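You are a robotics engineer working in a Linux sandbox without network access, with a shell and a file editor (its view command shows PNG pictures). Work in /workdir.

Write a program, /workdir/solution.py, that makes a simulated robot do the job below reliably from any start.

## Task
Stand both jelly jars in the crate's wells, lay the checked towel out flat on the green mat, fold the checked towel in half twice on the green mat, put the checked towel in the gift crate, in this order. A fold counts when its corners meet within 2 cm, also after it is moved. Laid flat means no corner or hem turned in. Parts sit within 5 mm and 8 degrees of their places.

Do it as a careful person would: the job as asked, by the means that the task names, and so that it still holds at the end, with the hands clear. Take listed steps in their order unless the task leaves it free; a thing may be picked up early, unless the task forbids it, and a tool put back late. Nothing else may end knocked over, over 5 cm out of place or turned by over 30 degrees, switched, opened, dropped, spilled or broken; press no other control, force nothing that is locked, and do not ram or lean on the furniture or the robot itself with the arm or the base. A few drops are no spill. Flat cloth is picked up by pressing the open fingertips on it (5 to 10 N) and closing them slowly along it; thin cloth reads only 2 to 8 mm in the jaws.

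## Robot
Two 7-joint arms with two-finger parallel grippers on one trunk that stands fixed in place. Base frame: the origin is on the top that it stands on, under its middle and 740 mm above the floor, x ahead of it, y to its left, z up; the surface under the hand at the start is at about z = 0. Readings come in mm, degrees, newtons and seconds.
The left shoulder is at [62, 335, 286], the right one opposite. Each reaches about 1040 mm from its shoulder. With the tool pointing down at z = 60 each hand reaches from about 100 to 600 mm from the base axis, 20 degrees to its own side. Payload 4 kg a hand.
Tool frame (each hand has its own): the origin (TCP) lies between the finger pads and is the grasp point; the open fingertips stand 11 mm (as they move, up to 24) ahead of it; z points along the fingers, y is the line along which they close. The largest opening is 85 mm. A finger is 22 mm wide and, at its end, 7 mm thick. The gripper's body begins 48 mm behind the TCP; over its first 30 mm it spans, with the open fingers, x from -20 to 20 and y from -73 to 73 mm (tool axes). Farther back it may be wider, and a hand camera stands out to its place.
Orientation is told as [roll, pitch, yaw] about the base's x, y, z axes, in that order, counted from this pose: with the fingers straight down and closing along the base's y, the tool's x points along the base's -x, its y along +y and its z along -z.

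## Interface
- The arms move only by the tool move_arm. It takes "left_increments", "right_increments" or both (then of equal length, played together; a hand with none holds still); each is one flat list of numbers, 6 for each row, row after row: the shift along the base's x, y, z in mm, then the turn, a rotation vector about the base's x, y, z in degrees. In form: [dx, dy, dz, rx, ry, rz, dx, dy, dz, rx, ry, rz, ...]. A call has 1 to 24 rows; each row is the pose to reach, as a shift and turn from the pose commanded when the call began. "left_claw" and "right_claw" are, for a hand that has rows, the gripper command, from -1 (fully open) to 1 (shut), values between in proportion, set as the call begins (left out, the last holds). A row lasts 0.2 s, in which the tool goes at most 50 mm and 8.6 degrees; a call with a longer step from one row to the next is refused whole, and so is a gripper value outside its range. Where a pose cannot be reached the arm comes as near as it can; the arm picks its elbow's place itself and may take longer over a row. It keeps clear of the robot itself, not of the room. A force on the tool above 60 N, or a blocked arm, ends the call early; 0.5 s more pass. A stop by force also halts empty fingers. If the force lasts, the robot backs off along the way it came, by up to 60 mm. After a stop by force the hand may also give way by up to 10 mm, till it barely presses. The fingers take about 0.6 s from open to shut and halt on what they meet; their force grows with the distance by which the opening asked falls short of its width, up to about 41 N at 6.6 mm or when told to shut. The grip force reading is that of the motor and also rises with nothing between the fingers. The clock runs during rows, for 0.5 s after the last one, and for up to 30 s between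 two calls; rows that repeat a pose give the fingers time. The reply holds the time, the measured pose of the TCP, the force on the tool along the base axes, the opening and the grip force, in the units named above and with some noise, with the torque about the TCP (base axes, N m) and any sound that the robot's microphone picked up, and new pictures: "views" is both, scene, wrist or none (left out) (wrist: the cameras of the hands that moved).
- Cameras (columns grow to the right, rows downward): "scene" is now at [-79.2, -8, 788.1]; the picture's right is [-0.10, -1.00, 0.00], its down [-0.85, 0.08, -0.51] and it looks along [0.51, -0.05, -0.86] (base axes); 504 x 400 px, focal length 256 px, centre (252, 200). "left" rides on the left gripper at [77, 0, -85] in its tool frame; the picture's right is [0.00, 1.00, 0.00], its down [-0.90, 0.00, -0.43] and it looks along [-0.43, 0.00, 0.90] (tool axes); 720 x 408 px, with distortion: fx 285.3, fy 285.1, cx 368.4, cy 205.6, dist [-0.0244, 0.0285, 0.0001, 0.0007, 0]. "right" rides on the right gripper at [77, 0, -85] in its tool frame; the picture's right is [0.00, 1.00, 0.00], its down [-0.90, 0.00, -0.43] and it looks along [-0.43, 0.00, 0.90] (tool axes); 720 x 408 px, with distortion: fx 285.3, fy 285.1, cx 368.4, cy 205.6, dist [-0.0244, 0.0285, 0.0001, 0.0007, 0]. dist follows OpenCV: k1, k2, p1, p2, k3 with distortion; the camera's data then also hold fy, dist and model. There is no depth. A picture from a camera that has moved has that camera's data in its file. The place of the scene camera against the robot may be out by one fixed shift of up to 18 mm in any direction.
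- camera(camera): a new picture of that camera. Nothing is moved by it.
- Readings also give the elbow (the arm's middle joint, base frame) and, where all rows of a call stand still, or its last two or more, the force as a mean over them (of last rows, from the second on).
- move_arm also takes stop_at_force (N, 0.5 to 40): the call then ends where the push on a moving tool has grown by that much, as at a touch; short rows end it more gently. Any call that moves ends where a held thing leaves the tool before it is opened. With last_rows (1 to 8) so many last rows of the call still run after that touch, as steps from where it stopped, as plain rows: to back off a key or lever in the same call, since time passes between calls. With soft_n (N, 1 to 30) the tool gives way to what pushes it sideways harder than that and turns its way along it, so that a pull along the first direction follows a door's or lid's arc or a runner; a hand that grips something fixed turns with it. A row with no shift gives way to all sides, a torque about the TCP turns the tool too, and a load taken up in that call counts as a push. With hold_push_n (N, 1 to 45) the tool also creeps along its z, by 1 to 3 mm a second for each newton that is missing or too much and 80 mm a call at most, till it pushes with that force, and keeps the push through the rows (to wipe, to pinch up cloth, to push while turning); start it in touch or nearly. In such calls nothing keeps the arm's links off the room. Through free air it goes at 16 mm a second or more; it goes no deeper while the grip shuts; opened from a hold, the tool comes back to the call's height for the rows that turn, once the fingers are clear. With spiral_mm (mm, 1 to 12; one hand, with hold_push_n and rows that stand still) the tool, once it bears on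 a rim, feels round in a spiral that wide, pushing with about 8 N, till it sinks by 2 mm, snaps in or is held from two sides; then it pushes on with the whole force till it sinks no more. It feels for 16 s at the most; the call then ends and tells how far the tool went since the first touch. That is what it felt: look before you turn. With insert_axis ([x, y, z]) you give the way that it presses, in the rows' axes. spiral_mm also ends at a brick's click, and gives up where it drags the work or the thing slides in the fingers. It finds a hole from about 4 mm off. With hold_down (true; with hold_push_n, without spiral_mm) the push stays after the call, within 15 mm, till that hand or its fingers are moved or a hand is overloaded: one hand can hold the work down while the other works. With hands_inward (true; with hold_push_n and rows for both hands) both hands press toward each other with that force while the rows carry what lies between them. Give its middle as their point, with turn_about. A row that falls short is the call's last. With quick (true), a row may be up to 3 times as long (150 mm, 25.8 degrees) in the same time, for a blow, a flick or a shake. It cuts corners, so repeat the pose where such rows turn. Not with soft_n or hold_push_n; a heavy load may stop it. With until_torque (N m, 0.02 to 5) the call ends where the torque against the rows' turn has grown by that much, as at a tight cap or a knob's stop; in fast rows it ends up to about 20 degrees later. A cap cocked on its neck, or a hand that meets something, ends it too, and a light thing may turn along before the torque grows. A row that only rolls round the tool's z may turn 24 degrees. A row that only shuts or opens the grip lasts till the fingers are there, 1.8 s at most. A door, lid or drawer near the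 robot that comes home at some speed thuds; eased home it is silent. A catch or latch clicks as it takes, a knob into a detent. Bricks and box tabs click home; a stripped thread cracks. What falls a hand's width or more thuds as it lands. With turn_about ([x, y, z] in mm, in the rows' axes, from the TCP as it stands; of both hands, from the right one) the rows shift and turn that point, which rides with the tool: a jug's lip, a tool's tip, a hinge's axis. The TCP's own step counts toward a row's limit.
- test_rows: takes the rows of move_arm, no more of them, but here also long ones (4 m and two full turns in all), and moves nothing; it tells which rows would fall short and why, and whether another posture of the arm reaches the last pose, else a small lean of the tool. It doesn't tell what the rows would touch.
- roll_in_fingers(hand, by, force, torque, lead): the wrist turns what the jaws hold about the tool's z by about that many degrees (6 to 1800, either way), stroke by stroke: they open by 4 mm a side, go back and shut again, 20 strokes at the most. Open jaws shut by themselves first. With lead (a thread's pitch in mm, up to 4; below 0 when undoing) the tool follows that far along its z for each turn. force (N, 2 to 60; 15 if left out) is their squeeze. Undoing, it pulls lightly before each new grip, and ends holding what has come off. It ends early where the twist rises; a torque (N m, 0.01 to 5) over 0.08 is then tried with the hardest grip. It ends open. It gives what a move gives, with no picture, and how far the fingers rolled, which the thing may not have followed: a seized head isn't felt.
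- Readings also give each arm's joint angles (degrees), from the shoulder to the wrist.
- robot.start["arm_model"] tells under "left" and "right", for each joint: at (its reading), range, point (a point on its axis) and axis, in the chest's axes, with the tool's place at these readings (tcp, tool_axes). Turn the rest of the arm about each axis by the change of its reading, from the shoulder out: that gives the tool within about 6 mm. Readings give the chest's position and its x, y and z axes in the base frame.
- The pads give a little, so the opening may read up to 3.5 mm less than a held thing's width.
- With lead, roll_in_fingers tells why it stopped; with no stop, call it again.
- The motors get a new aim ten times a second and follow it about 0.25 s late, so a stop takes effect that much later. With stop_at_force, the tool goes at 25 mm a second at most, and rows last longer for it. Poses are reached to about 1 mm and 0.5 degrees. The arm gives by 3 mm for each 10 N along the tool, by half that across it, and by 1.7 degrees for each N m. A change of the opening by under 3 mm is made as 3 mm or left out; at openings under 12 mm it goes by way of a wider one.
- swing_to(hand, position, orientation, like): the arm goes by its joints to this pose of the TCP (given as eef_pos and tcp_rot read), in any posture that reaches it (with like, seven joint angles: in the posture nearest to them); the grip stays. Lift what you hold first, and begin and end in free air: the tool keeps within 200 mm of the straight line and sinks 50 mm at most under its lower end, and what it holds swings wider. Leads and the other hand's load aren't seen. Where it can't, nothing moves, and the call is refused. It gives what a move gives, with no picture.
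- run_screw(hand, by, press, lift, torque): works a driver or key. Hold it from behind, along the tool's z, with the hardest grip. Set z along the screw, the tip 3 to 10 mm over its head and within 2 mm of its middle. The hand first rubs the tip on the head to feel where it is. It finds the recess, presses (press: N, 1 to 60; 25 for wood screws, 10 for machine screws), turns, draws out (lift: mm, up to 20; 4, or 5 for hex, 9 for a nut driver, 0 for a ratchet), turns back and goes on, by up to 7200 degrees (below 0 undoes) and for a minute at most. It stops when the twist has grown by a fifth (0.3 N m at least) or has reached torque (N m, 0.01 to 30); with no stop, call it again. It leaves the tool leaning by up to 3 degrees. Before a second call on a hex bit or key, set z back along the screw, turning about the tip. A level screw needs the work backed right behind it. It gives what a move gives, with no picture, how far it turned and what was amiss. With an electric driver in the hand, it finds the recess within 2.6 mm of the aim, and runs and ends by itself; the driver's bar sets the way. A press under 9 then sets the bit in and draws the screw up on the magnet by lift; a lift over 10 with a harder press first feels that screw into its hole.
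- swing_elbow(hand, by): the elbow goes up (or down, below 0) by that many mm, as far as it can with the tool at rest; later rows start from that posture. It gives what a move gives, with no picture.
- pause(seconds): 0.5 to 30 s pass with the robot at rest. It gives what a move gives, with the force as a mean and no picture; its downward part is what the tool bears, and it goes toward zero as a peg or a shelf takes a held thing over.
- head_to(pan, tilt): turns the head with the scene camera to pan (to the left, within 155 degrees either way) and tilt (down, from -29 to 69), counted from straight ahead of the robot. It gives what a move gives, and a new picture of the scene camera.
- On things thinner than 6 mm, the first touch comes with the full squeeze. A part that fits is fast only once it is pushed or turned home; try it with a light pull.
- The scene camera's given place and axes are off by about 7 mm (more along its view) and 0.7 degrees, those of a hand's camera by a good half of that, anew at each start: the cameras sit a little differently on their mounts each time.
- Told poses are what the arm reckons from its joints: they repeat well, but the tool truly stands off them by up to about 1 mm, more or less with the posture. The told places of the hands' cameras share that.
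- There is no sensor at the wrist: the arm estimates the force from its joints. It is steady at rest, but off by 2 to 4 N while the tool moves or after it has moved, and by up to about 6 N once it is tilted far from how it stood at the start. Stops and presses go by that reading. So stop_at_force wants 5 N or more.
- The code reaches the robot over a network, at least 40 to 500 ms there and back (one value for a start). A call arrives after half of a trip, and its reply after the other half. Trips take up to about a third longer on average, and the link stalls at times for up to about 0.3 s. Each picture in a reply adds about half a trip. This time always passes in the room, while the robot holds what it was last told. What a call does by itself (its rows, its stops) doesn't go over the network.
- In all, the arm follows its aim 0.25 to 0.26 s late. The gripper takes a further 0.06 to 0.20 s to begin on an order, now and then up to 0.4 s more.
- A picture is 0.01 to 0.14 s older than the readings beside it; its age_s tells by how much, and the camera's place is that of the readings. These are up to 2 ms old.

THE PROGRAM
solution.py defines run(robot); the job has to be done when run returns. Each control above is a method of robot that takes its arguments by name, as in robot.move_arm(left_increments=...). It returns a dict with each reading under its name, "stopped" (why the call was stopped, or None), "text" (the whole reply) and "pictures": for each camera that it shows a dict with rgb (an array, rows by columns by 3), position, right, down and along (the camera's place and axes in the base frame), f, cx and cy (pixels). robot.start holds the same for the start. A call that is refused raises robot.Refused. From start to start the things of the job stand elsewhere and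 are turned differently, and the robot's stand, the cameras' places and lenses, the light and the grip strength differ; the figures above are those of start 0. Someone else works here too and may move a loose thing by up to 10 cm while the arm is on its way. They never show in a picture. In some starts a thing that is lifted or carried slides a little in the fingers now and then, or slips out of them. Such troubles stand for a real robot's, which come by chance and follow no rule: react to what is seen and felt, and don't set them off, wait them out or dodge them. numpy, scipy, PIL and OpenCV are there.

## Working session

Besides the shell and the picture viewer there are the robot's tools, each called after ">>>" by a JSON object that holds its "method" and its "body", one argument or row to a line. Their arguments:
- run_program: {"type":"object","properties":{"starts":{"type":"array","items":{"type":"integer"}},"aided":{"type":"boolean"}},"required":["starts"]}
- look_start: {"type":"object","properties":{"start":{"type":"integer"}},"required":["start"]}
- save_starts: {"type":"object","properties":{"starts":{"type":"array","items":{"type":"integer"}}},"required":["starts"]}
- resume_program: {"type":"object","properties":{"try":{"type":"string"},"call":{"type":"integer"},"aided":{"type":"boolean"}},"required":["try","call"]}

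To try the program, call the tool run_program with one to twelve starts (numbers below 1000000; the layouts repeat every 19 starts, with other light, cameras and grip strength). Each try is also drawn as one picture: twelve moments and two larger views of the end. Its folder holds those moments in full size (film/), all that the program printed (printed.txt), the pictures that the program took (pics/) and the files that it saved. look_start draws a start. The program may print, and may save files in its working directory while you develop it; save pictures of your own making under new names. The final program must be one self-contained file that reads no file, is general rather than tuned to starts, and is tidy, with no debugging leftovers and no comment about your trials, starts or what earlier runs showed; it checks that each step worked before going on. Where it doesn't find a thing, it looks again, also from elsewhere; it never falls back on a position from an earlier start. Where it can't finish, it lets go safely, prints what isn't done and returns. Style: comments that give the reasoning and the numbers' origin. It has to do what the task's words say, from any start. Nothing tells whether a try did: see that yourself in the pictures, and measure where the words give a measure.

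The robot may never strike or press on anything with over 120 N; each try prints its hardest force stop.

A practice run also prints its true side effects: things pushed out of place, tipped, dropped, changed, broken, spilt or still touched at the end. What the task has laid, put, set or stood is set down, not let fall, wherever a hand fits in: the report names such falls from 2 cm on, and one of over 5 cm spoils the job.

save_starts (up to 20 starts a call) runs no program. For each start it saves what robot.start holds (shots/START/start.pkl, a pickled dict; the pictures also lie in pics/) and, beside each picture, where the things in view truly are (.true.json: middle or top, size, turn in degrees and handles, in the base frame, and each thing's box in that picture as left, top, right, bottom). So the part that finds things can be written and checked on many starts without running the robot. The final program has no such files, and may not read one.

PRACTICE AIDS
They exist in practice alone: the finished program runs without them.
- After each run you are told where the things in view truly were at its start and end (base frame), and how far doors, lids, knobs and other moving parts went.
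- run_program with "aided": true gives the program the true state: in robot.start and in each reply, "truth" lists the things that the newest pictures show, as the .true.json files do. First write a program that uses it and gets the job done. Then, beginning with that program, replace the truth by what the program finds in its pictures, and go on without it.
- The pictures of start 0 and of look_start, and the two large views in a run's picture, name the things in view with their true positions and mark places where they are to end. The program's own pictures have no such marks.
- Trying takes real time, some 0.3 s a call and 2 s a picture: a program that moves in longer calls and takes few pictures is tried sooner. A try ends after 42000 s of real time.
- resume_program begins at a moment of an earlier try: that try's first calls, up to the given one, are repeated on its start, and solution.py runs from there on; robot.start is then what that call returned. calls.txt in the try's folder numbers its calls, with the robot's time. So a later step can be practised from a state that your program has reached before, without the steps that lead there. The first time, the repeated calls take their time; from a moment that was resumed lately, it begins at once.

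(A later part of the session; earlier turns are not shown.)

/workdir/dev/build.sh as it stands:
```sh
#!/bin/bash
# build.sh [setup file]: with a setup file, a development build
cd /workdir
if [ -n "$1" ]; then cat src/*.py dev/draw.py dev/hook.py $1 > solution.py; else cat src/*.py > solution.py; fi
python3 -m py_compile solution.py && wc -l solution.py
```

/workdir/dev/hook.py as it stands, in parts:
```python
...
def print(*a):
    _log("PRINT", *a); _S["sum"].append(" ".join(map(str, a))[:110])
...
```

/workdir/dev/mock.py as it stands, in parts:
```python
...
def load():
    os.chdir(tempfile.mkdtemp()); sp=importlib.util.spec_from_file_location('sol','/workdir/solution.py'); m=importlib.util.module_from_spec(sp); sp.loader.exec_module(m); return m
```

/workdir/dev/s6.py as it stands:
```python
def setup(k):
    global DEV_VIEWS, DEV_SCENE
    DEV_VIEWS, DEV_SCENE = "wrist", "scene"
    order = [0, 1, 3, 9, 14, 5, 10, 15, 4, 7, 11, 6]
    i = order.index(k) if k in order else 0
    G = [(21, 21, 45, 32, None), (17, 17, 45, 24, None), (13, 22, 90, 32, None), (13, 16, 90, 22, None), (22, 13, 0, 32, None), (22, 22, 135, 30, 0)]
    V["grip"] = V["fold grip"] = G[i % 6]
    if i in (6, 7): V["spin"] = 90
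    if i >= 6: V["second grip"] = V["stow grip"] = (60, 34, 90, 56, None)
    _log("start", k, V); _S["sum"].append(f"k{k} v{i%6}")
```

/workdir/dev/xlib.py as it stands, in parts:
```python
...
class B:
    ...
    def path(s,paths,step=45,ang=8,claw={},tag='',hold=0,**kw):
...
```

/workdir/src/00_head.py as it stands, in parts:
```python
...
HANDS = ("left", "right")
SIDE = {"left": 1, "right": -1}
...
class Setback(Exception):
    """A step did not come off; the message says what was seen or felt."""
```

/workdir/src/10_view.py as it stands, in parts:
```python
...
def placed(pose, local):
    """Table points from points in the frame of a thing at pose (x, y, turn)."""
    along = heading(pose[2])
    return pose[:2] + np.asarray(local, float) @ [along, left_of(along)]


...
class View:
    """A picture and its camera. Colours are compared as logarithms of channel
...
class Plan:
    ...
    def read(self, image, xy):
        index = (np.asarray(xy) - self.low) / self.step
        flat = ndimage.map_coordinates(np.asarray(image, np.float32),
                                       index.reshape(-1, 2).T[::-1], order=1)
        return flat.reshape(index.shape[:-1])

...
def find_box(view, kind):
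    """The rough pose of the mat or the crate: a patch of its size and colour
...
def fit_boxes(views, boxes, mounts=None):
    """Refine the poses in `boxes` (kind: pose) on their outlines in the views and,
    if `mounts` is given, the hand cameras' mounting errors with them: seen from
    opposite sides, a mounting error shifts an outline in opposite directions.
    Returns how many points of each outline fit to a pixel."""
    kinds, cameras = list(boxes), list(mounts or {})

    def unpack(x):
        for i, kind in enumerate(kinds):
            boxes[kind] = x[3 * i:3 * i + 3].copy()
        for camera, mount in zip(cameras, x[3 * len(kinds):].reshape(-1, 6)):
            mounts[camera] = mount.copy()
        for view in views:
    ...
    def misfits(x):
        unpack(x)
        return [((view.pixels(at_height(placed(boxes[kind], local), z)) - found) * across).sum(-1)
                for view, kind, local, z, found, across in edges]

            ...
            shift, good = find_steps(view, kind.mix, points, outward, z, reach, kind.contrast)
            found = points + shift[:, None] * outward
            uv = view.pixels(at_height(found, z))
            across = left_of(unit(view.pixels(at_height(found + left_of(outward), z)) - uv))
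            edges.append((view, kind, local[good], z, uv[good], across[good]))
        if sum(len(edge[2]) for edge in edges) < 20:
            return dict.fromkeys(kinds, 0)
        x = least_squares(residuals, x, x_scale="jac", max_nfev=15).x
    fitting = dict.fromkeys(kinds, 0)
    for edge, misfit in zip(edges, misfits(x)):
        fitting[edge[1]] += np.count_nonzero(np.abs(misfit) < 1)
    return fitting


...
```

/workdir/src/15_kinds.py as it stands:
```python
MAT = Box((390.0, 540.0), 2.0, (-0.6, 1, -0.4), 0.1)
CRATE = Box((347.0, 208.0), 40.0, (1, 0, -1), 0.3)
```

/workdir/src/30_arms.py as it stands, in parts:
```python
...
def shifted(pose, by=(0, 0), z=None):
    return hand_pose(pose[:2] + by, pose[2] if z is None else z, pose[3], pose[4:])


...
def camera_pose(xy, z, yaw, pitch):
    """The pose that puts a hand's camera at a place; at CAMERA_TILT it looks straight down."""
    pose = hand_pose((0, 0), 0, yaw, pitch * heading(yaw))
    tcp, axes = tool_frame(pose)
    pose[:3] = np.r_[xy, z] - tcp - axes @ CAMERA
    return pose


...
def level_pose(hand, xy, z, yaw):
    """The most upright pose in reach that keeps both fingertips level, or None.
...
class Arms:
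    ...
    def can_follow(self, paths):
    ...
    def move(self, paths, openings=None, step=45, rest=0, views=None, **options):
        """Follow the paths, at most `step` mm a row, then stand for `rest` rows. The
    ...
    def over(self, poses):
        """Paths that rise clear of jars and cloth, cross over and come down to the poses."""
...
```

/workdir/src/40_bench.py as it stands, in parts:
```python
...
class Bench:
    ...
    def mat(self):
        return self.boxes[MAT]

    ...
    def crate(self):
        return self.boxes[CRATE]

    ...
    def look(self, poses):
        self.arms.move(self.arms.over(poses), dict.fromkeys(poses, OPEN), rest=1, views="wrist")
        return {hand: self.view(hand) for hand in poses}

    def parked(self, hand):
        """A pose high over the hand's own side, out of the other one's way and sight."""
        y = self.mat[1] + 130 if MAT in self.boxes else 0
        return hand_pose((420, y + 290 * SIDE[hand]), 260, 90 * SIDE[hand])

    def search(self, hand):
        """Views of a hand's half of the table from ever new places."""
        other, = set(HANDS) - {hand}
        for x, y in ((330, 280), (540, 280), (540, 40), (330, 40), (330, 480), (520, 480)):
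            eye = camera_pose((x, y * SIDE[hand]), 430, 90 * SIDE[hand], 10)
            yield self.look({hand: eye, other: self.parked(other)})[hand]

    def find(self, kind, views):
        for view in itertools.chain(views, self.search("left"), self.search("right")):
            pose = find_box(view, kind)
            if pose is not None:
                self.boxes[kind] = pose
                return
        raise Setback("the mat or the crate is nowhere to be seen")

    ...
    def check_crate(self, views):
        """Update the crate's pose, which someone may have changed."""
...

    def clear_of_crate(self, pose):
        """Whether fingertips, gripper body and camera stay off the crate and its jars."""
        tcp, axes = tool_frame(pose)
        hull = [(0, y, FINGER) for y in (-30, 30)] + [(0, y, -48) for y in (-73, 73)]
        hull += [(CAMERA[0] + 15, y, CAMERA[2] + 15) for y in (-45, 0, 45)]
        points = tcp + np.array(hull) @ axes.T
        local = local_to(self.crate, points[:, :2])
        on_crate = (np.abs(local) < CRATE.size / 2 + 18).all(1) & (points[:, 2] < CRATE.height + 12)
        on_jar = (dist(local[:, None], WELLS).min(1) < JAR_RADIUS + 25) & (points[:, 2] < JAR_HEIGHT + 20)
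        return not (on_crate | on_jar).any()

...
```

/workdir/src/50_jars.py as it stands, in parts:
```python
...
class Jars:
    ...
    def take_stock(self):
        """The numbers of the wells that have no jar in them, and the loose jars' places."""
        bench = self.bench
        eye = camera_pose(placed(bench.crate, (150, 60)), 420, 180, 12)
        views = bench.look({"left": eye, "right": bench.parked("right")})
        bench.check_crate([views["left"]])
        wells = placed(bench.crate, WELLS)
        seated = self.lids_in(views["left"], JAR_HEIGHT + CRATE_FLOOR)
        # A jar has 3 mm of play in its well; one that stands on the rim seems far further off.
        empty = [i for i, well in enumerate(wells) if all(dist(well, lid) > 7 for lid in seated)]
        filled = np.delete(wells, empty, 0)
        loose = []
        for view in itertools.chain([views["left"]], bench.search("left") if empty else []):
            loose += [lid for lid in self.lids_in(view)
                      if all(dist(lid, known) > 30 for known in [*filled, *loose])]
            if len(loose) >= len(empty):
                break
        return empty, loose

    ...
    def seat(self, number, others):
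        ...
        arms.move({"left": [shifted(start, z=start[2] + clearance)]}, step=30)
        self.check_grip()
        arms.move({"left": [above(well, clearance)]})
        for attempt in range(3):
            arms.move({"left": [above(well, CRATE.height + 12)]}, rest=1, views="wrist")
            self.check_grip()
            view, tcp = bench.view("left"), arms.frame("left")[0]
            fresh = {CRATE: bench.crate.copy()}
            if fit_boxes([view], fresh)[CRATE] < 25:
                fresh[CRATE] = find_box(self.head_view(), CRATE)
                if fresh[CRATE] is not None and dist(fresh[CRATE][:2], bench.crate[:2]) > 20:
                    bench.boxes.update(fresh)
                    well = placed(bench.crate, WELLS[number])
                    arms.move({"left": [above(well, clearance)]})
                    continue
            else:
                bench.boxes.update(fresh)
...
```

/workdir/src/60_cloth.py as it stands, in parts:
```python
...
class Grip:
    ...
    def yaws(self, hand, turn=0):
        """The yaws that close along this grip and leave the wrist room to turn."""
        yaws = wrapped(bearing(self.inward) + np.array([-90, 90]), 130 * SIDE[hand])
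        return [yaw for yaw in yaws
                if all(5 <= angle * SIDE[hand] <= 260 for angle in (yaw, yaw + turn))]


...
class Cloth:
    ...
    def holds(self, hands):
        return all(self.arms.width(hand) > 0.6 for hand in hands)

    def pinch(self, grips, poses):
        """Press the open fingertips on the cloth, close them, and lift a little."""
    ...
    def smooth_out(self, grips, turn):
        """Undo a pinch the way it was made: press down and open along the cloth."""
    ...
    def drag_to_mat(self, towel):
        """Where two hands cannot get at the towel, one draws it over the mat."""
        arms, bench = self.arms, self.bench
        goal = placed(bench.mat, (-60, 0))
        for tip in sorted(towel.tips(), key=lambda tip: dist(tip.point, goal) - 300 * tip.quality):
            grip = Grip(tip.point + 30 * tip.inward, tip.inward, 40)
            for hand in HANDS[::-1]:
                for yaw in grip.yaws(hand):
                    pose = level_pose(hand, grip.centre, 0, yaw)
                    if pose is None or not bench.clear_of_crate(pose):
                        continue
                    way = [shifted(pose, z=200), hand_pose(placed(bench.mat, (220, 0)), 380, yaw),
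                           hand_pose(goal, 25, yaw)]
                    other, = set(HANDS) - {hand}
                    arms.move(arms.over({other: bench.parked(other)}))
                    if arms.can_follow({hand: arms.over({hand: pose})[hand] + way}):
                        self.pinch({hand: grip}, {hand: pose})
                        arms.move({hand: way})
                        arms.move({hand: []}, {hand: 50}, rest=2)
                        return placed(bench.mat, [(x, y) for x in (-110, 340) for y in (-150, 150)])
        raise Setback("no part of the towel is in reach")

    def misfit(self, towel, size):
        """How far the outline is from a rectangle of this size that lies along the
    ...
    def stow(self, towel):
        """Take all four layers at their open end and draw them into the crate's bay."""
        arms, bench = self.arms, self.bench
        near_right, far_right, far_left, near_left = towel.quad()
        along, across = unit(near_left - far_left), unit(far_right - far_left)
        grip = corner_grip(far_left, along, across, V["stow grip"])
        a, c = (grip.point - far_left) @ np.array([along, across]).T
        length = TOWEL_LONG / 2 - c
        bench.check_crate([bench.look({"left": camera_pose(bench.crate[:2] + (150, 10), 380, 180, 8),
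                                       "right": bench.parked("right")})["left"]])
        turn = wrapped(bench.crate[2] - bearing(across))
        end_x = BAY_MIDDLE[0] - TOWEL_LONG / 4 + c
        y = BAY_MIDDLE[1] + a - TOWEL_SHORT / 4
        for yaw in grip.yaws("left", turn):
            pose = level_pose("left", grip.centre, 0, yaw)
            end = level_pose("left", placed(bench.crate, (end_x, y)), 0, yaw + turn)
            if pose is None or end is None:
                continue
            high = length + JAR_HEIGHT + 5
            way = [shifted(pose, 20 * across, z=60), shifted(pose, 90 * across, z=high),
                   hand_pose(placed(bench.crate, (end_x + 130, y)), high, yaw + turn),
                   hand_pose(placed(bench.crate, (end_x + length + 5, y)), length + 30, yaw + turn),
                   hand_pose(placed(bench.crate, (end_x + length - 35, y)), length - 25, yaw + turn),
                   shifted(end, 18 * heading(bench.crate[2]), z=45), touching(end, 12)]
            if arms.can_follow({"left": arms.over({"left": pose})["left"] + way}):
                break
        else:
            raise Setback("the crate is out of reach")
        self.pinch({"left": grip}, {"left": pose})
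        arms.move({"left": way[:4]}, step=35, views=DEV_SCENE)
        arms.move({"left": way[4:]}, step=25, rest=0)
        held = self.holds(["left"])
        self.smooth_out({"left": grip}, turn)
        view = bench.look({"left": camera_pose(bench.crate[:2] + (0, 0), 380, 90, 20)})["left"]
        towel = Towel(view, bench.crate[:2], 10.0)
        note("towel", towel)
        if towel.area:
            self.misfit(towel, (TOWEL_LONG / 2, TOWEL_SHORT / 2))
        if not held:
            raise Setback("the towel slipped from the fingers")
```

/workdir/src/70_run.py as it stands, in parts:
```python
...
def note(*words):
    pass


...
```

```bash
cd /workdir && sed -i 's/if all(5 <= angle \* SIDE\[hand\] <= 260/if all(-12 <= angle * SIDE[hand] <= 260/' src/60_cloth.py && python3 - <<'E'
p='/workdir/src/60_cloth.py'; s=open(p).read()
s=s.replace('''        for yaw in grip.yaws("left", turn):
            pose = level_pose("left", grip.centre, 0, yaw)
            end = level_pose("left", placed(bench.crate, (end_x, y)), 0, yaw + turn)''','''        for hand, yaw in [(hand, yaw) for hand in HANDS for yaw in grip.yaws(hand, turn)]:
            pose = level_pose(hand, grip.centre, 0, yaw)
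            end = level_pose(hand, placed(bench.crate, (end_x, y)), 0, yaw + turn)''')
s=s.replace('''            if arms.can_follow({"left": arms.over({"left": pose})["left"] + way}):''','''            if hand == "right":
                arms.move(arms.over({"left": shifted(bench.parked("left"), (0, 330))}))
            if arms.can_follow({hand: arms.over({hand: pose})[hand] + way}):''')
s=s.replace('''        self.pinch({"left": grip}, {"left": pose})
        arms.move({"left": way[:4]}, step=35, views=DEV_SCENE)
        arms.move({"left": way[4:]}, step=25, rest=0)
        held = self.holds(["left"])
        self.smooth_out({"left": grip}, turn)
        view = bench.look({"left": camera_pose(bench.crate[:2] + (0, 0), 380, 90, 20)})["left"]''','''        self.pinch({hand: grip}, {hand: pose})
        arms.move({hand: way[:4]}, step=35, views=DEV_SCENE)
        arms.move({hand: way[4:]}, step=25, rest=0)
        held = self.holds([hand])
        self.smooth_out({hand: grip}, turn)
        arms.move(arms.over({"right": bench.parked("right")}))
        view = bench.look({"left": camera_pose(bench.crate[:2] + (0, 40), 380, 90, 20)})["left"]''')
open(p,'w').write(s)
E
dev/build.sh dev/s6.py; for k in 0 1 3 9 14 5 10 15 4 7 11 6; do python3 dev/mock2.py $k > /tmp/o.txt; head -3 /tmp/o.txt | cut -c1-600; done;  D=$(tail -1 /tmp/o.txt); tail -18 $D/log.txt | sed 's/F\[[^]]*\]//g; s/  */ /g' | cut -c1-220
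```

```text
1426 solution.py
k0 v0 | 0.17 | 0.99 | 0.99 | 0.99 | 0.48 | 0.24 | 0.23 | sim 227s wall 13s
/tmp/tmp8eefjvwf
k1 v1 | 0.16 | 0.99 | 0.99 | 0.99 | 0.49 | 0.24 | 0.33 | sim 219s wall 14s
/tmp/tmpcnb_y1sd
k3 v2 | 0.17 | 0.99 | 0.99 | 0.99 | 0.49 | 0.24 | 0.31 | sim 232s wall 15s
/tmp/tmphxxqwitq
k9 v3 | 0.21 | 0.99 | 0.99 | 0.99 | 0.49 | 0.24 | 0.34 | sim 233s wall 14s
/tmp/tmpfwrxww93
k14 v4 | 0.09 | 0.99 | 0.99 | 0.99 | 0.49 | 0.24 | 0.33 | sim 218s wall 13s
/tmp/tmp6rsbnrut
k5 v5 | 0.19 | 0.99 | 0.99 | 0.99 | Not done: the fold is out of reach | sim 159s wall 10s
/tmp/tmpse1u_e9m
k10 v0 | 0.09 | 0.99 | 0.99 | 0.99 | 0.49 | 0.24 | 0.24 | sim 220s wall 13s
/tmp/tmplg72t0ww
k15 v1 | 0.20 | 0.99 | 0.99 | 0.99 | 0.49 | 0.24 | 0.32 | sim 228s wall 13s
/tmp/tmpd7xftvco
k4 v2 | Not done: the outlines of mat and crate do not fit the pictures | sim 13s wall 1s
/tmp/tmpziwwzzek
k7 v3 | 0.14 | 1.00 | 0.99 | 1.00 | 0.49 | 0.24 | 0.33 | sim 233s wall 13s
/tmp/tmpozv81thj
k11 v4 | 0.18 | 0.99 | 0.99 | 0.99 | 0.49 | 0.24 | 0.34 | sim 232s wall 14s
/tmp/tmpysj_szue
k6 v5 | 0.07 | 0.99 | 0.99 | 0.99 | Not done: the fold is out of reach | sim 139s wall 9s
/tmp/tmpd0mf192s
65 lay_out.pinch t 121.4 {'hold_push_n': 7, 'left_claw': 1.0, 'right_claw': 1.0} l:[382.3 3.2 7. 60.9 -0. -0. ] w2 r:[ 490.9 -373.7 7. -29.1 -0. -0. ] w2
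66 lay_out.pinch t 122.5 l:[382.3 3.2 28. 60.9 -0. -0. ] w2 r:[ 490.9 -373.7 28. -29.1 -0. -0. ] w2
67 spread.lay_out t 125.8 l:[135. -15.9 312. 44.8 -0. -0. ] w2 r:[ 135. -408.1 312. -45.1 -0. -0. ] w2
68 spread.lay_out t 126.9 {'stop_at_force': 7} l:[135. -6.1 312. 44.8 -0. -0. ] w2 r:[ 135. -417.9 312. -45.1 -0. -0. ] w2
NOTE span 392.20324901085854 406.86197661073413 411.86197661073413
69 spread.lay_out t 130.6 l:[434.8 -8.5 7. 44.8 -0. -0. ] w2 r:[ 434.9 -415.4 7. -45.1 -0. -0. ] w2
70 lay_out.smooth_out t 132.1 {'hold_push_n': 5} l:[434.8 -8.5 7. 44.8 -0. -0. ] w2 r:[ 434.9 -415.4 7. -45.1 -0. -0. ] w2
 open 0.22 top 58.0 own [[584, -413, 12], [505, -369, 3], [470, -180, 3], [581, -290, 43]] d03 127 d12 192 d01 91 d23 161 dmax 260
71 lay_out.smooth_out t 133.4 {'hold_push_n': 5, 'left_claw': 0.15, 'right_claw': 0.15} l:[434.8 -8.5 7. 44.8 -0. -0. ] w36.0 r:[ 434.9 -415.4 7. -45.1 -0. -0. ] w36.0
 open 0.22 top 58.0 own [[584, -413, 12], [505, -369, 3], [470, -180, 3], [581, -290, 43]] d03 127 d12 192 d01 91 d23 161 dmax 260
72 lay_out.smooth_out t 134.5 l:[434.8 -8.5 60. 44.8 -0. -0. ] w36.0 r:[ 434.9 -415.4 60. -45.1 -0. -0. ] w36.0
 open 0.22 top 58.0 own [[584, -413, 12], [505, -369, 3], [470, -180, 3], [581, -290, 43]] d03 127 d12 192 d01 91 d23 161 dmax 260
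73 test every row is in reach
74 look_at_towel.look t 137.8 {'right_claw': -1.0, 'left_claw': -1.0} l:[420. 200. 260. 90. -0. -0.] w85.0 r:[ 452.2 -215. 313.5 0. 26. -0. ] w85.0
TOWEL 74 area 0.99 open 0.22 top 58.0 own [[584, -413, 12], [505, -369, 3], [470, -180, 3], [581, -290, 43]] d03 127 d12 192 d01 91 d23 161 dmax 260
NOTE quad [[169.0, -433.0], [465.0, -423.0], [450.0, 13.0], [153.0, 2.0]] sides [296.7 436.3 297.1 435.7] lacking [2.9 2.2 3.1 2.6] area 0.993
PRINT Not done: the fold is out of reach
75 let_go t 138.7 l:[420. 200. 260. 90. -0. -0.] w85.0 r:[ 452.2 -215. 313.5 0. 26. -0. ] w85.0
```

```bash
cd /workdir && cat > /tmp/c.py <<'E'
import sys,time,json,glob,pickle; sys.path.insert(0,'/workdir/dev')
exec(''.join(open(f).read() for f in sorted(glob.glob('/workdir/src/[01]*.py'))))
np.set_printoptions(precision=0,suppress=True,linewidth=200)
for k in range(19):
    T=json.load(open(f'/workdir/shots/{k}/pics/000_scene.true.json'))['things']; s=pickle.load(open(f'/workdir/shots/{k}/start.pkl','rb'))
    M=[t for t in T if t['name']=='green mat'][0]['top'][:2]; v=View(s['pictures']['scene'],'scene')
    m,c=find_box(v,MAT),find_box(v,CRATE)
    print(k,None if m is None else m-[*M,0],None if c is None else c-[M[0]+18,M[1]+405,0],s['left_eef_pos'],s['right_eef_pos'])
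E
python3 /tmp/c.py
```

```text
0 [0. 0. 0.] [ 2. -5.  0.] [368.6, 75.0, 340.0] [541.6, -304.5, 254.8]
1 [0. 5. 0.] [-3. 20.  0.] [423.6, 178.4, 326.3] [457.5, -293.6, 289.7]
2 [5. 0. 0.] [17.  5.  0.] [425.6, 174.0, 313.2] [409.0, -210.7, 343.7]
3 [15.  0.  0.] [22. 10.  0.] [410.1, 208.2, 324.8] [478.8, -258.2, 313.3]
4 [  5. -15.   0.] [ 157. -815.    0.] [536.6, 85.2, 329.1] [362.5, -282.9, 353.0]
5 [ 0. 15.  0.] [ 2. 15.  0.] [443.7, 120.3, 287.9] [372.7, -269.6, 340.6]
6 [  0. -10.   0.] [7. 0. 0.] [442.8, 124.6, 305.1] [429.7, -166.6, 314.3]
7 [ 5. -5.  0.] [2. 0. 0.] [453.0, 83.1, 257.0] [452.3, -301.9, 322.5]
8 [ 0. 10.  0.] [-3. 15.  0.] [542.9, 25.8, 332.7] [439.4, -320.2, 273.8]
9 [10.  0.  0.] [12.  5.  0.] [443.2, 120.9, 260.9] [490.6, -233.7, 251.5]
10 [25.  0.  0.] [32. 10.  0.] [543.3, 3.0, 310.1] [416.0, -350.0, 330.9]
11 [10.  0.  0.] [17. 10.  0.] [540.2, 52.5, 292.8] [464.5, -283.4, 276.6]
12 [5. 0. 0.] [12.  0.  0.] [434.4, 150.4, 279.8] [482.9, -249.2, 294.9]
13 [5. 5. 0.] [ 2. 15.  0.] [432.9, 154.4, 347.8] [481.2, -252.9, 244.0]
14 [ 5. 10.  0.] [12. 15.  0.] [452.1, 87.1, 306.8] [473.4, -267.4, 311.2]
15 [10. -5.  0.] [12.  5.  0.] [437.7, 138.8, 298.2] [430.9, -162.4, 286.8]
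16 [ 15. -25.   0.] [ 22. -10.   0.] [450.8, 90.6, 277.8] [456.7, -295.1, 347.9]
17 [0. 0. 0.] [ 7. 10.  0.] [428.2, 167.7, 257.3] [531.2, -250.3, 244.1]
18 [ 15. -10.   0.] [17.  0.  0.] [442.2, 129.6, 264.0] [449.3, -306.0, 285.3]
```

```bash
cd /workdir && python3 - <<'E'
p='/workdir/src/40_bench.py'; s=open(p).read()
a=s.index("    def find(self, kind, views):"); b=s.index("    def clear_of_crate")
s=s[:a]+'''    def find(self, kind, views, hand):
        """Take a box's pose from the first view in which its outline fits, looking on if need be."""
        for view in itertools.chain(views, self.search(hand)):
            if kind in self.boxes and self.refit(kind, self.boxes[kind], view):
                return
            if self.refit(kind, find_box(view, kind), view):
                return
        raise Setback("the mat or the crate is nowhere to be seen")

    def refit(self, kind, guess, view):
        # Outline points are 8 mm apart, so 50 of them are more than one side has.
        fresh = {kind: guess}
        if guess is None or fit_boxes([view], fresh)[kind] < 50:
            return False
        self.boxes.update(fresh)
        return True

    def survey(self):
        """Find mat and crate, then see each from the opposite side to correct the cameras."""
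        views = self.look({hand: camera_pose((390, 270 * SIDE[hand]), 470, 0, 22) for hand in HANDS})
        self.find(MAT, [views["right"], views["left"]], "right")
        self.find(CRATE, [views["left"], views["right"]], "left")
        again = self.look({"left": camera_pose(self.crate[:2] + (150, 10), 380, 180, 8),
                           "right": camera_pose(self.mat[:2] + (170, -60), 380, -180, 8)})
        fitting = fit_boxes([*views.values(), *again.values()], self.boxes, self.mounts)
        note("survey", list(fitting.values()), self.mat, self.crate, self.mounts)

'''+s[b:]
open(p,'w').write(s)
p='/workdir/src/50_jars.py'; s=open(p).read()
s=s.replace('bench.check_crate([views["left"]])','bench.find(CRATE, [views["left"]], "left")')
open(p,'w').write(s)
p='/workdir/src/60_cloth.py'; s=open(p).read()
s=s.replace('''        bench.check_crate([bench.look({"left": camera_pose(bench.crate[:2] + (150, 10), 380, 180, 8),
                                       "right": bench.parked("right")})["left"]])
''','''        views = bench.look({"left": camera_pose(bench.crate[:2] + (30, 20), 380, 90, 20),
                            "right": bench.parked("right")})
        bench.find(CRATE, [views["left"]], "left")
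''')
open(p,'w').write(s)
E
sed -i 's/(22, 22, 135, 30, 0)/(12, 12, 45, 36, None)/' dev/s6.py
cat > /tmp/c.py <<'E'
import sys,time,json,glob,pickle; sys.path.insert(0,'/workdir/dev')
exec(''.join(open(f).read() for f in sorted(glob.glob('/workdir/src/[01]*.py'))))
from vl import load
np.set_printoptions(precision=0,suppress=True,linewidth=200)
for k in (1,2,6,8,14,16):
    T=json.load(open(f'/workdir/shots/{k}/pics/000_scene.true.json'))['things']
    M=[t for t in T if t['name']=='green mat'][0]['top'][:2]; out=[]
    for n,c,kind in ((1,'right',MAT),(1,'left',CRATE),(1,'right',CRATE),(2,'left',CRATE),(3,'left',CRATE),(7,'left',CRATE),(15,'left',CRATE)):
        try: v=View(load(f'/workdir/runs/004_start{k}/pics/{n:03d}_{c}.png')[0],c)
        except Exception: continue
        g=find_box(v,kind); true=np.array([*M,0]) if kind is MAT else np.array([M[0]+18,M[1]+405,0])
        b={kind:true+[3,3,0] if g is None else g}; f=fit_boxes([v],b)[kind]; out.append(f"{n}{c[0]} {g is not None} {f} {b[kind]-true}")
    print(k,out)
E
python3 /tmp/c.py; dev/build.sh dev/s6.py; for k in 4 5 6; do python3 dev/mock2.py $k | head -1; done
```

```text
1 ['1r True 138 [-4.  0. -0.]', '1l True 57 [-1.  2. -0.]', '1r True 67 [-0.  2. -0.]', '2l True 63 [-1. -1. -0.]', '3l True 64 [-2.  2. -0.]', '15l True 53 [-1.  2. -0.]']
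2 ['1r True 102 [-2.  3. -0.]', '1l True 53 [ 1.  3. -0.]', '1r True 59 [ 5.  5. -0.]', '2l True 53 [-5.  2. -0.]', '3l True 64 [-0. -2. -0.]', '15l True 62 [ 5. -1. -0.]']
6 ['1r True 108 [-1. -6. -0.]', '1l True 54 [-7. -0.  0.]', '1r True 60 [-4. -7.  0.]', '2l True 57 [-7. -6.  0.]', '3l True 64 [ 7. -2.  0.]', '15l True 53 [ 6. -1.  0.]']
8 ['1r True 100 [-11.   1.   0.]', '1l True 85 [ 2.  3. -1.]', '1r True 59 [-5.  3.  0.]', '2l True 75 [-1.  2. -0.]', '3l True 85 [-3. -0. -0.]']
14 ['1r True 84 [-3. -1. -0.]', '1l True 48 [-1. -3. -0.]', '1r True 55 [ -2. -10.   0.]', '2l True 80 [ 6. -2.  0.]', '3l True 75 [ 2.  4. -0.]']
16 ['1r True 116 [-1.  3. -0.]', '1l True 74 [ 3. -2.  0.]', '1r True 75 [-1.  3. -0.]', '2l True 57 [-3.  2.  0.]', '3l True 64 [-2. -0.  0.]']
1422 solution.py
k4 v2 | 0.17 | 0.99 | 0.99 | 0.99 | 0.48 | 0.24 | 0.36 | sim 222s wall 14s
k5 v5 | 0.19 | 0.99 | 0.99 | 0.99 | 0.48 | 0.24 | 0.36 | sim 229s wall 15s
k6 v5 | 0.07 | 0.99 | 0.99 | 0.99 | 0.48 | 0.24 | 0.36 | sim 214s wall 14s
```

```bash
cd /workdir && python3 - <<'E'
p='/workdir/src/10_view.py'; s=open(p).read()
s=s.replace('''    fitting = dict.fromkeys(kinds, 0)
    for edge, misfit in zip(edges, misfits(x)):
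        fitting[edge[1]] += np.count_nonzero(np.abs(misfit) < 1)
    return fitting
''','''    fitting = {kind: np.zeros(2) for kind in kinds}
    for (_, kind, local, *_), misfit in zip(edges, misfits(x)):
        fitting[kind] += (np.abs(local[np.abs(misfit) < 1]) == kind.size / 2).sum(0)
    return {kind: counts.min() for kind, counts in fitting.items()}
''').replace("Returns how many points of each outline fit to a pixel.","Returns for each box how many points fit to a pixel, in the direction that has fewer.")
open(p,'w').write(s)
E
python3 /tmp/c.py
```

```text
1 ['1r True 65.0 [-4.  0. -0.]', '1l True 23.0 [-1.  2. -0.]', '1r True 26.0 [-0.  2. -0.]', '2l True 10.0 [-1. -1. -0.]', '3l True 23.0 [-2.  2. -0.]', '15l True 12.0 [-1.  2. -0.]']
2 ['1r True 46.0 [-2.  3. -0.]', '1l True 23.0 [ 1.  3. -0.]', '1r True 18.0 [ 5.  5. -0.]', '2l True 12.0 [-5.  2. -0.]', '3l True 23.0 [-0. -2. -0.]', '15l True 21.0 [ 5. -1. -0.]']
6 ['1r True 46.0 [-1. -6. -0.]', '1l True 23.0 [-7. -0.  0.]', '1r True 19.0 [-4. -7.  0.]', '2l True 16.0 [-7. -6.  0.]', '3l True 23.0 [ 7. -2.  0.]', '15l True 12.0 [ 6. -1.  0.]']
8 ['1r True 45.0 [-11.   1.   0.]', '1l True 23.0 [ 2.  3. -1.]', '1r True 18.0 [-5.  3.  0.]', '2l True 10.0 [-1.  2. -0.]', '3l True 28.0 [-3. -0. -0.]']
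14 ['1r True 41.0 [-3. -1. -0.]', '1l True 23.0 [-1. -3. -0.]', '1r True 20.0 [ -2. -10.   0.]', '2l True 13.0 [ 6. -2.  0.]', '3l True 27.0 [ 2.  4. -0.]']
16 ['1r True 47.0 [-1.  3. -0.]', '1l True 23.0 [ 3. -2.  0.]', '1r True 34.0 [-1.  3. -0.]', '2l True 16.0 [-3.  2.  0.]', '3l True 23.0 [-2. -0.  0.]']
```

```bash
cd /workdir && sed -i 's/fit_boxes(\[view\], fresh)\[kind\] < 50/fit_boxes([view], fresh)[kind] < 12/; s/# Outline points are 8 mm apart, so 50 of them are more than one side has./# Outline points are 8 mm apart, so this asks for 10 cm of edge in each direction./' src/40_bench.py && sed -i 's/fit_boxes(\[view\], fresh)\[CRATE\] < 25/fit_boxes([view], fresh)[CRATE] < 7/' src/50_jars.py && dev/build.sh dev/s6.py && python3 dev/mock2.py 0 | head -1
```

```text
1422 solution.py
k0 v0 | 0.17 | 0.99 | 0.99 | 0.99 | 0.48 | 0.24 | 0.36 | sim 219s wall 13s
```

>>> {"method": "run_program", "body": {
  "starts": [0,1,3,9,14,5,10,15,4,7,11,6],
  "aided": true
}}

```text
start 0: the program ran to its end; ended at 199 s after 82 calls; force stops 3, the hardest at 84 N; side effects: gift towel is still touched; picture: runs/006_start0/film.png
truly, at the start (base frame, mm): cactus jelly jar middle [569.0, 264.0, 41.0], turned -40.0 degrees; cactus jelly jar middle [441.0, 357.0, 41.0], turned 64.0 degrees; checked towel middle [578.0, -309.0, 25.0], its own corners [[684.0, -408.0, 25.0], [593.0, -399.0, 1.0], [488.0, -209.0, 1.0], [617.0, -369.0, 46.0]], 19% lying open; green mat top [285.0, -220.0, 2.0], turned 90.0 degrees; gift crate top [269.0, 185.0, 5.0], turned 90.0 degrees; gift crate middle [303.0, 185.0, 20.0], turned 90.0 degrees
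truly, at the end (base frame, mm): cactus jelly jar middle [443.0, 118.0, 46.0], turned -33.0 degrees; cactus jelly jar middle [444.0, 251.0, 46.0], turned 56.0 degrees; checked towel middle [392.0, -199.0, 33.0], its own corners [[468.0, -252.0, 3.0], [473.0, -194.0, 3.0], [414.0, -93.0, 6.0], [361.0, -285.0, 34.0]], 19% lying open; green mat top [285.0, -220.0, 2.0], turned 90.0 degrees; gift crate top [270.0, 185.0, 5.0], turned 90.0 degrees
k0 v0 | Trying a jar again: stopped in row 4 (left hand): it sank and bears again, or is held from two sides; the comm | Trying a jar again: stopped in row 3 (left hand): the held thing left the tool; the commanded pose is now the  | Trying a jar again: stopped in row 4 (left hand): it sank and bears again, or is held from two sides; the comm | 0.19 | 0.33 | 0.33 | Trying the towel again: stopped in row 20 (right hand): the force on the tool passed its limit at 73 N (the re | Not done: stopped in row 4 (right hand): the force on the tool passed its limit at 70 N (the readings are from |  holding})
    ~~~~~~~~~^^^^^^^^^^^^^^^^^^^^^^^^^^^^^^^^^^^^^^^^^^^^^^^^^^^^^^^^^^^^^^^^^^^^^^^^^^^^^^^^^^^^^^^
  File "solution.py", line 624, in move
    raise Setback(self.reading["stopped"])
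<run_path>.Setback: stopped in row 4 (right hand): the force on the tool passed its limit at 84 N (the readings are from after the stop) (hand on the other arm); the commanded pose is now the measured one
 | sim 199s wall 1193s

start 1: the program ran to its end; ended at 104 s after 33 calls; force stops 0; side effects: none; picture: runs/006_start1/film.png
truly, at the start (base frame, mm): cactus jelly jar middle [537.0, 324.0, 41.0], turned -132.0 degrees; cactus jelly jar middle [447.0, 370.0, 41.0], turned 177.0 degrees; checked towel middle [593.0, -257.0, 26.0], its own corners [[711.0, -332.0, 23.0], [637.0, -345.0, 1.0], [519.0, -190.0, 2.0], [674.0, -308.0, 37.0]], 19% lying open; green mat top [285.0, -220.0, 2.0], turned 90.0 degrees; gift crate top [269.0, 185.0, 5.0], turned 90.0 degrees; gift crate middle [303.0, 185.0, 20.0], turned 90.0 degrees
truly, at the end (base frame, mm): cactus jelly jar middle [444.0, 115.0, 46.0], turned -132.0 degrees; cactus jelly jar middle [439.0, 247.0, 57.0], turned 156.0 degrees; checked towel middle [593.0, -257.0, 26.0], its own corners [[711.0, -332.0, 23.0], [637.0, -345.0, 1.0], [519.0, -190.0, 2.0], [674.0, -308.0, 37.0]], 19% lying open; green mat top [285.0, -220.0, 2.0], turned 90.0 degrees; gift crate top [274.0, 189.0, 5.0], turned 88.0 degrees; press lid middle [348.0, 565.0, 21.0], turned 90.0 degrees
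k1 v1 | Trying a jar again: stopped in row 4 (left hand): it sank and bears again, or is held from two sides; the comm | Trying a jar again: stopped in row 4 (left hand): it sank and bears again, or is held from two sides; the comm | Not done: a jar is not in its well | sim 104s wall 335s

start 3: the program ran to its end; ended at 87 s after 31 calls; force stops 0; side effects: gift jar1 is still touched; picture: runs/006_start3/film.png
truly, at the start (base frame, mm): cactus jelly jar middle [414.0, 348.0, 41.0], turned -21.0 degrees; cactus jelly jar middle [305.0, 411.0, 41.0], turned -103.0 degrees; checked towel middle [564.0, -214.0, 24.0], its own corners [[678.0, -309.0, 15.0], [581.0, -306.0, 11.0], [468.0, -123.0, 3.0], [620.0, -260.0, 58.0]], 20% lying open; green mat top [285.0, -220.0, 2.0], turned 90.0 degrees; gift crate top [269.0, 185.0, 5.0], turned 90.0 degrees; gift crate middle [303.0, 185.0, 20.0], turned 90.0 degrees
truly, at the end (base frame, mm): cactus jelly jar middle [439.0, 68.0, 64.0], turned -50.0 degrees; cactus jelly jar middle [448.0, 123.0, 97.0], turned -123.0 degrees; checked towel middle [564.0, -214.0, 24.0], its own corners [[678.0, -309.0, 15.0], [581.0, -306.0, 11.0], [468.0, -123.0, 3.0], [620.0, -260.0, 58.0]], 20% lying open; green mat top [285.0, -220.0, 2.0], turned 90.0 degrees; gift crate top [278.0, 153.0, 18.0], turned 90.0 degrees; gift crate middle [312.0, 151.0, 33.0], turned 90.0 degrees
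k3 v2 | Trying a jar again: stopped in row 4 (left hand): it sank and bears again, or is held from two sides; the comm | ), CRATE)
                            ~~~~~~~~~~~~~~^^
  File "solution.py", line 908, in head_view
    self.arms.reading = self.arms.robot.camera(camera="scene")
                        ~~~~~~~~~~~~~~~~~~~~~~^^^^^^^^^^^^^^^^
  File "solution.py", line 1389, in call
    s.keep(st); s.arms.reading = st; _S["t"] = st["time"]
                                               ~~^^^^^^^^
KeyError: 'time'
 | sim 87s wall 274s

start 9: the program ran to its end; ended at 188 s after 53 calls; force stops 0; side effects: none; picture: runs/006_start9/film.png
truly, at the start (base frame, mm): cactus jelly jar middle [477.0, 364.0, 41.0], turned 172.0 degrees; cactus jelly jar middle [311.0, 368.0, 41.0], turned -85.0 degrees; checked towel middle [553.0, -285.0, 24.0], its own corners [[637.0, -416.0, 14.0], [543.0, -401.0, 1.0], [442.0, -173.0, 3.0], [610.0, -253.0, 54.0]], 23% lying open; green mat top [285.0, -220.0, 2.0], turned 90.0 degrees; gift crate top [269.0, 185.0, 5.0], turned 90.0 degrees; gift crate middle [303.0, 185.0, 20.0], turned 90.0 degrees
truly, at the end (base frame, mm): cactus jelly jar middle [451.0, 113.0, 46.0], turned 163.0 degrees; cactus jelly jar middle [450.0, 247.0, 59.0], turned -94.0 degrees; checked towel middle [553.0, -285.0, 24.0], its own corners [[637.0, -416.0, 14.0], [543.0, -401.0, 1.0], [442.0, -173.0, 3.0], [610.0, -253.0, 54.0]], 23% lying open; green mat top [285.0, -220.0, 2.0], turned 90.0 degrees; gift crate top [285.0, 198.0, 5.0], turned 85.0 degrees; press lid middle [347.0, 565.0, 21.0], turned 90.0 degrees; press base middle [310.0, 780.0, 14.0], turned 90.0 degrees
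k9 v3 | Trying a jar again: stopped in row 4 (left hand): it sank and bears again, or is held from two sides; the comm | Trying a jar again: stopped in row 4 (left hand): it sank and bears again, or is held from two sides; the comm | Trying a jar again: the jar is not where it was seen | Trying a jar again: the jar is not where it was seen | Trying a jar again: the jar is not where it was seen | Not done: a jar is not in its well | sim 188s wall 559s

start 14: the program ran to its end; ended at 280 s after 68 calls; force stops 0; side effects: gift jar1 is still touched; picture: runs/006_start14/film.png
truly, at the start (base frame, mm): cactus jelly jar middle [352.0, 363.0, 41.0], turned 134.0 degrees; cactus jelly jar middle [241.0, 369.0, 41.0], turned 99.0 degrees; checked towel middle [567.0, -307.0, 21.0], its own corners [[688.0, -391.0, 6.0], [610.0, -407.0, 1.0], [472.0, -226.0, 1.0], [613.0, -372.0, 38.0]], 21% lying open; green mat top [235.0, -270.0, 2.0], turned 90.0 degrees; gift crate top [219.0, 135.0, 5.0], turned 90.0 degrees; gift crate middle [253.0, 135.0, 20.0], turned 90.0 degrees
truly, at the end (base frame, mm): cactus jelly jar middle [410.0, 65.0, 46.0], turned 148.0 degrees; cactus jelly jar middle [406.0, 202.0, 93.0], turned 90.0 degrees; checked towel middle [567.0, -307.0, 21.0], its own corners [[688.0, -391.0, 6.0], [610.0, -407.0, 1.0], [472.0, -226.0, 1.0], [613.0, -372.0, 38.0]], 21% lying open; green mat top [235.0, -270.0, 2.0], turned 90.0 degrees; gift crate top [234.0, 131.0, 5.0], turned 91.0 degrees; gift crate middle [268.0, 132.0, 20.0], turned 91.0 degrees; press lid middle [298.0, 515.0, 21.0], turned 90.0 degrees; press lever middle [140.0, 480.0, 25.0], turned 180.0 degrees
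k14 v4 | Trying a jar again: the jar does not go into its well | Trying a jar again: the jar does not go into its well | Trying a jar again: stopped in row 4 (left hand): it sank and bears again, or is held from two sides; the comm | ), CRATE)
                            ~~~~~~~~~~~~~~^^
  File "solution.py", line 908, in head_view
    self.arms.reading = self.arms.robot.camera(camera="scene")
                        ~~~~~~~~~~~~~~~~~~~~~~^^^^^^^^^^^^^^^^
  File "solution.py", line 1389, in call
    s.keep(st); s.arms.reading = st; _S["t"] = st["time"]
                                               ~~^^^^^^^^
KeyError: 'time'
 | sim 279s wall 924s

start 5: the program ran to its end; ended at 315 s after 130 calls; force stops 0; side effects: none; picture: runs/006_start5/film.png
truly, at the start (base frame, mm): cactus jelly jar middle [276.0, 435.0, 41.0], turned -103.0 degrees; cactus jelly jar middle [405.0, 373.0, 41.0], turned 177.0 degrees; checked towel middle [578.0, -328.0, 23.0], its own corners [[662.0, -442.0, 20.0], [566.0, -426.0, 1.0], [465.0, -234.0, 9.0], [634.0, -407.0, 37.0]], 21% lying open; green mat top [285.0, -220.0, 2.0], turned 90.0 degrees; gift crate top [269.0, 185.0, 5.0], turned 90.0 degrees; gift crate middle [303.0, 185.0, 20.0], turned 90.0 degrees
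truly, at the end (base frame, mm): cactus jelly jar middle [445.0, 251.0, 46.0], turned -126.0 degrees; cactus jelly jar middle [446.0, 116.0, 46.0], turned 170.0 degrees; checked towel middle [313.0, -213.0, 4.0], its own corners [[162.0, -427.0, 8.0], [443.0, -418.0, 3.0], [446.0, -12.0, 25.0], [186.0, -1.0, 3.0]], 96% lying open; green mat top [285.0, -220.0, 2.0], turned 90.0 degrees; gift crate top [272.0, 185.0, 5.0], turned 90.0 degrees; gift crate middle [306.0, 185.0, 20.0], turned 90.0 degrees
k5 v5 | Trying a jar again: stopped in row 4 (left hand): it sank and bears again, or is held from two sides; the comm | Trying a jar again: stopped in row 4 (left hand): it sank and bears again, or is held from two sides; the comm | 0.20 | 0.45 | 0.50 | 0.39 | 0.47 | 0.97 | 0.97 | Not done: the towel does not lie flat | sim 315s wall 2544s

start 10: the program ran to its end; ended at 96 s after 34 calls; force stops 0; side effects: none; picture: runs/006_start10/film.png
truly, at the start (base frame, mm): cactus jelly jar middle [503.0, 331.0, 41.0], turned -52.0 degrees; cactus jelly jar middle [343.0, 267.0, 41.0], turned 154.0 degrees; checked towel middle [579.0, -367.0, 21.0], its own corners [[683.0, -474.0, 15.0], [629.0, -474.0, 19.0], [497.0, -275.0, 1.0], [633.0, -388.0, 48.0]], 23% lying open; green mat top [285.0, -320.0, 2.0], turned 90.0 degrees; gift crate top [269.0, 85.0, 5.0], turned 90.0 degrees; gift crate middle [303.0, 85.0, 20.0], turned 90.0 degrees
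truly, at the end (base frame, mm): cactus jelly jar middle [434.0, 147.0, 57.0], turned -68.0 degrees; cactus jelly jar middle [440.0, 15.0, 46.0], turned 167.0 degrees; checked towel middle [579.0, -367.0, 21.0], its own corners [[683.0, -474.0, 15.0], [629.0, -474.0, 19.0], [497.0, -275.0, 1.0], [633.0, -388.0, 48.0]], 23% lying open; green mat top [285.0, -320.0, 2.0], turned 90.0 degrees; gift crate top [270.0, 87.0, 5.0], turned 89.0 degrees; press lid middle [347.0, 465.0, 21.0], turned 90.0 degrees; press base middle [310.0, 680.0, 14.0], turned 90.0 degrees
k10 v0 | Trying a jar again: stopped in row 4 (left hand): it sank and bears again, or is held from two sides; the comm | Not done: a jar is not in its well | sim 96s wall 303s

start 15: the program ran to its end; ended at 193 s after 59 calls; force stops 0; side effects: none; picture: runs/006_start15/film.png
truly, at the start (base frame, mm): cactus jelly jar middle [379.0, 381.0, 41.0], turned -154.0 degrees; cactus jelly jar middle [271.0, 374.0, 41.0], turned -66.0 degrees; checked towel middle [562.0, -203.0, 24.0], its own corners [[684.0, -287.0, 26.0], [595.0, -287.0, 11.0], [426.0, -150.0, 3.0], [649.0, -240.0, 39.0]], 21% lying open; green mat top [285.0, -220.0, 2.0], turned 90.0 degrees; gift crate top [269.0, 185.0, 5.0], turned 90.0 degrees; gift crate middle [303.0, 185.0, 20.0], turned 90.0 degrees
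truly, at the end (base frame, mm): cactus jelly jar middle [451.0, 116.0, 46.0], turned -176.0 degrees; cactus jelly jar middle [456.0, 249.0, 57.0], turned -90.0 degrees; checked towel middle [562.0, -203.0, 24.0], its own corners [[684.0, -287.0, 26.0], [595.0, -287.0, 11.0], [426.0, -150.0, 3.0], [649.0, -240.0, 39.0]], 21% lying open; green mat top [285.0, -220.0, 2.0], turned 90.0 degrees; gift crate top [287.0, 204.0, 5.0], turned 83.0 degrees; gift crate middle [321.0, 200.0, 20.0], turned 83.0 degrees; press lid middle [348.0, 565.0, 21.0], turned 90.0 degrees; press lever middle [190.0, 530.0, 25.0], turned 180.0 degrees
k15 v1 | Trying a jar again: stopped in row 4 (left hand): it sank and bears again, or is held from two sides; the comm | Trying a jar again: stopped in row 4 (left hand): it sank and bears again, or is held from two sides; the comm | Trying a jar again: the jar is not where it was seen | Trying a jar again: the jar is not where it was seen | Trying a jar again: the jar is not where it was seen | Trying a jar again: the jar is not where it was seen | Trying a jar again: the jar is not where it was seen | Not done: a jar is not in its well | sim 193s wall 608s

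start 4: the program ran to its end; ended at 141 s after 49 calls; force stops 0; side effects: none; picture: runs/006_start4/film.png
truly, at the start (base frame, mm): cactus jelly jar middle [558.0, 291.0, 41.0], turned 145.0 degrees; cactus jelly jar middle [402.0, 381.0, 41.0], turned -11.0 degrees; checked towel middle [635.0, -311.0, 22.0], its own corners [[726.0, -433.0, 18.0], [639.0, -435.0, 1.0], [592.0, -214.0, 1.0], [697.0, -307.0, 3.0]], 21% lying open; green mat top [285.0, -270.0, 2.0], turned 90.0 degrees; gift crate top [269.0, 135.0, 5.0], turned 90.0 degrees; gift crate middle [303.0, 135.0, 20.0], turned 90.0 degrees
truly, at the end (base frame, mm): cactus jelly jar middle [445.0, 35.0, 57.0], turned 143.0 degrees; cactus jelly jar middle [464.0, 93.0, 81.0], turned -20.0 degrees; checked towel middle [635.0, -311.0, 22.0], its own corners [[726.0, -433.0, 18.0], [639.0, -435.0, 1.0], [592.0, -214.0, 1.0], [697.0, -307.0, 3.0]], 21% lying open; green mat top [285.0, -270.0, 2.0], turned 90.0 degrees; gift crate top [283.0, 104.0, 5.0], turned 90.0 degrees; gift crate middle [317.0, 104.0, 20.0], turned 90.0 degrees
k4 v2 | Trying a jar again: stopped in row 4 (left hand): it sank and bears again, or is held from two sides; the comm | Trying a jar again: the jar is not where it was seen | Trying a jar again: the left hand fell short | Not done: the left hand fell short | sim 141s wall 472s

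start 7: the program ran to its end; ended at 87 s after 31 calls; force stops 0; side effects: none; picture: runs/006_start7/film.png
truly, at the start (base frame, mm): cactus jelly jar middle [473.0, 343.0, 41.0], turned 130.0 degrees; cactus jelly jar middle [281.0, 343.0, 41.0], turned -121.0 degrees; checked towel middle [612.0, -312.0, 19.0], its own corners [[735.0, -411.0, 16.0], [636.0, -414.0, 5.0], [522.0, -248.0, 1.0], [665.0, -242.0, 24.0]], 22% lying open; green mat top [285.0, -270.0, 2.0], turned 90.0 degrees; gift crate top [269.0, 135.0, 5.0], turned 90.0 degrees; gift crate middle [303.0, 135.0, 20.0], turned 90.0 degrees
truly, at the end (base frame, mm): cactus jelly jar middle [435.0, 34.0, 57.0], turned 127.0 degrees; cactus jelly jar middle [435.0, 89.0, 81.0], turned -124.0 degrees; checked towel middle [612.0, -312.0, 19.0], its own corners [[735.0, -411.0, 16.0], [636.0, -414.0, 5.0], [522.0, -248.0, 1.0], [665.0, -242.0, 24.0]], 22% lying open; green mat top [285.0, -270.0, 2.0], turned 90.0 degrees; gift crate top [271.0, 104.0, 5.0], turned 90.0 degrees; gift crate middle [305.0, 104.0, 20.0], turned 90.0 degrees
k7 v3 | Trying a jar again: stopped in row 4 (left hand): it sank and bears again, or is held from two sides; the comm | Trying a jar again: the left hand fell short | Not done: the left hand fell short | sim 86s wall 286s

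start 11: the program ran to its end; ended at 100 s after 35 calls; force stops 0; side effects: none; picture: runs/006_start11/film.png
truly, at the start (base frame, mm): cactus jelly jar middle [503.0, 233.0, 41.0], turned 82.0 degrees; cactus jelly jar middle [267.0, 314.0, 41.0], turned -141.0 degrees; checked towel middle [531.0, -277.0, 20.0], its own corners [[663.0, -339.0, 12.0], [572.0, -373.0, 1.0], [395.0, -270.0, 3.0], [617.0, -300.0, 25.0]], 23% lying open; green mat top [235.0, -270.0, 2.0], turned 90.0 degrees; gift crate top [219.0, 135.0, 5.0], turned 90.0 degrees; gift crate middle [253.0, 135.0, 20.0], turned 90.0 degrees
truly, at the end (base frame, mm): cactus jelly jar middle [396.0, 68.0, 46.0], turned 94.0 degrees; cactus jelly jar middle [389.0, 200.0, 57.0], turned -125.0 degrees; checked towel middle [531.0, -277.0, 20.0], its own corners [[663.0, -339.0, 12.0], [572.0, -373.0, 1.0], [395.0, -270.0, 3.0], [617.0, -300.0, 25.0]], 23% lying open; green mat top [235.0, -270.0, 2.0], turned 90.0 degrees; gift crate top [225.0, 139.0, 5.0], turned 89.0 degrees; press lid middle [298.0, 515.0, 21.0], turned 90.0 degrees
k11 v4 | Trying a jar again: stopped in row 4 (left hand): it sank and bears again, or is held from two sides; the comm | Trying a jar again: stopped in row 4 (left hand): it sank and bears again, or is held from two sides; the comm | Not done: a jar is not in its well | sim 100s wall 313s

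start 6: the program ran to its end; ended at 144 s after 50 calls; force stops 0; side effects: none; picture: runs/006_start6/film.png
truly, at the start (base frame, mm): cactus jelly jar middle [602.0, 305.0, 41.0], turned 139.0 degrees; cactus jelly jar middle [216.0, 349.0, 41.0], turned 72.0 degrees; checked towel middle [526.0, -273.0, 22.0], its own corners [[584.0, -413.0, 12.0], [505.0, -369.0, 3.0], [470.0, -180.0, 3.0], [581.0, -290.0, 43.0]], 22% lying open; green mat top [285.0, -220.0, 2.0], turned 90.0 degrees; gift crate top [269.0, 185.0, 5.0], turned 90.0 degrees; gift crate middle [303.0, 185.0, 20.0], turned 90.0 degrees
truly, at the end (base frame, mm): cactus jelly jar middle [447.0, 115.0, 46.0], turned 133.0 degrees; cactus jelly jar middle [443.0, 246.0, 57.0], turned 79.0 degrees; checked towel middle [526.0, -273.0, 22.0], its own corners [[584.0, -413.0, 12.0], [505.0, -369.0, 3.0], [470.0, -180.0, 3.0], [581.0, -290.0, 43.0]], 22% lying open; green mat top [285.0, -220.0, 2.0], turned 90.0 degrees; gift crate top [278.0, 189.0, 5.0], turned 87.0 degrees; press lid middle [348.0, 565.0, 21.0], turned 90.0 degrees
k6 v5 | Trying a jar again: stopped in row 4 (left hand): it sank and bears again, or is held from two sides; the comm | Trying a jar again: stopped in row 5 (left hand): the held thing left the tool; the commanded pose is now the  | Trying a jar again: stopped in row 4 (left hand): it sank and bears again, or is held from two sides; the comm | Not done: a jar is not in its well | sim 144s wall 513s
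```

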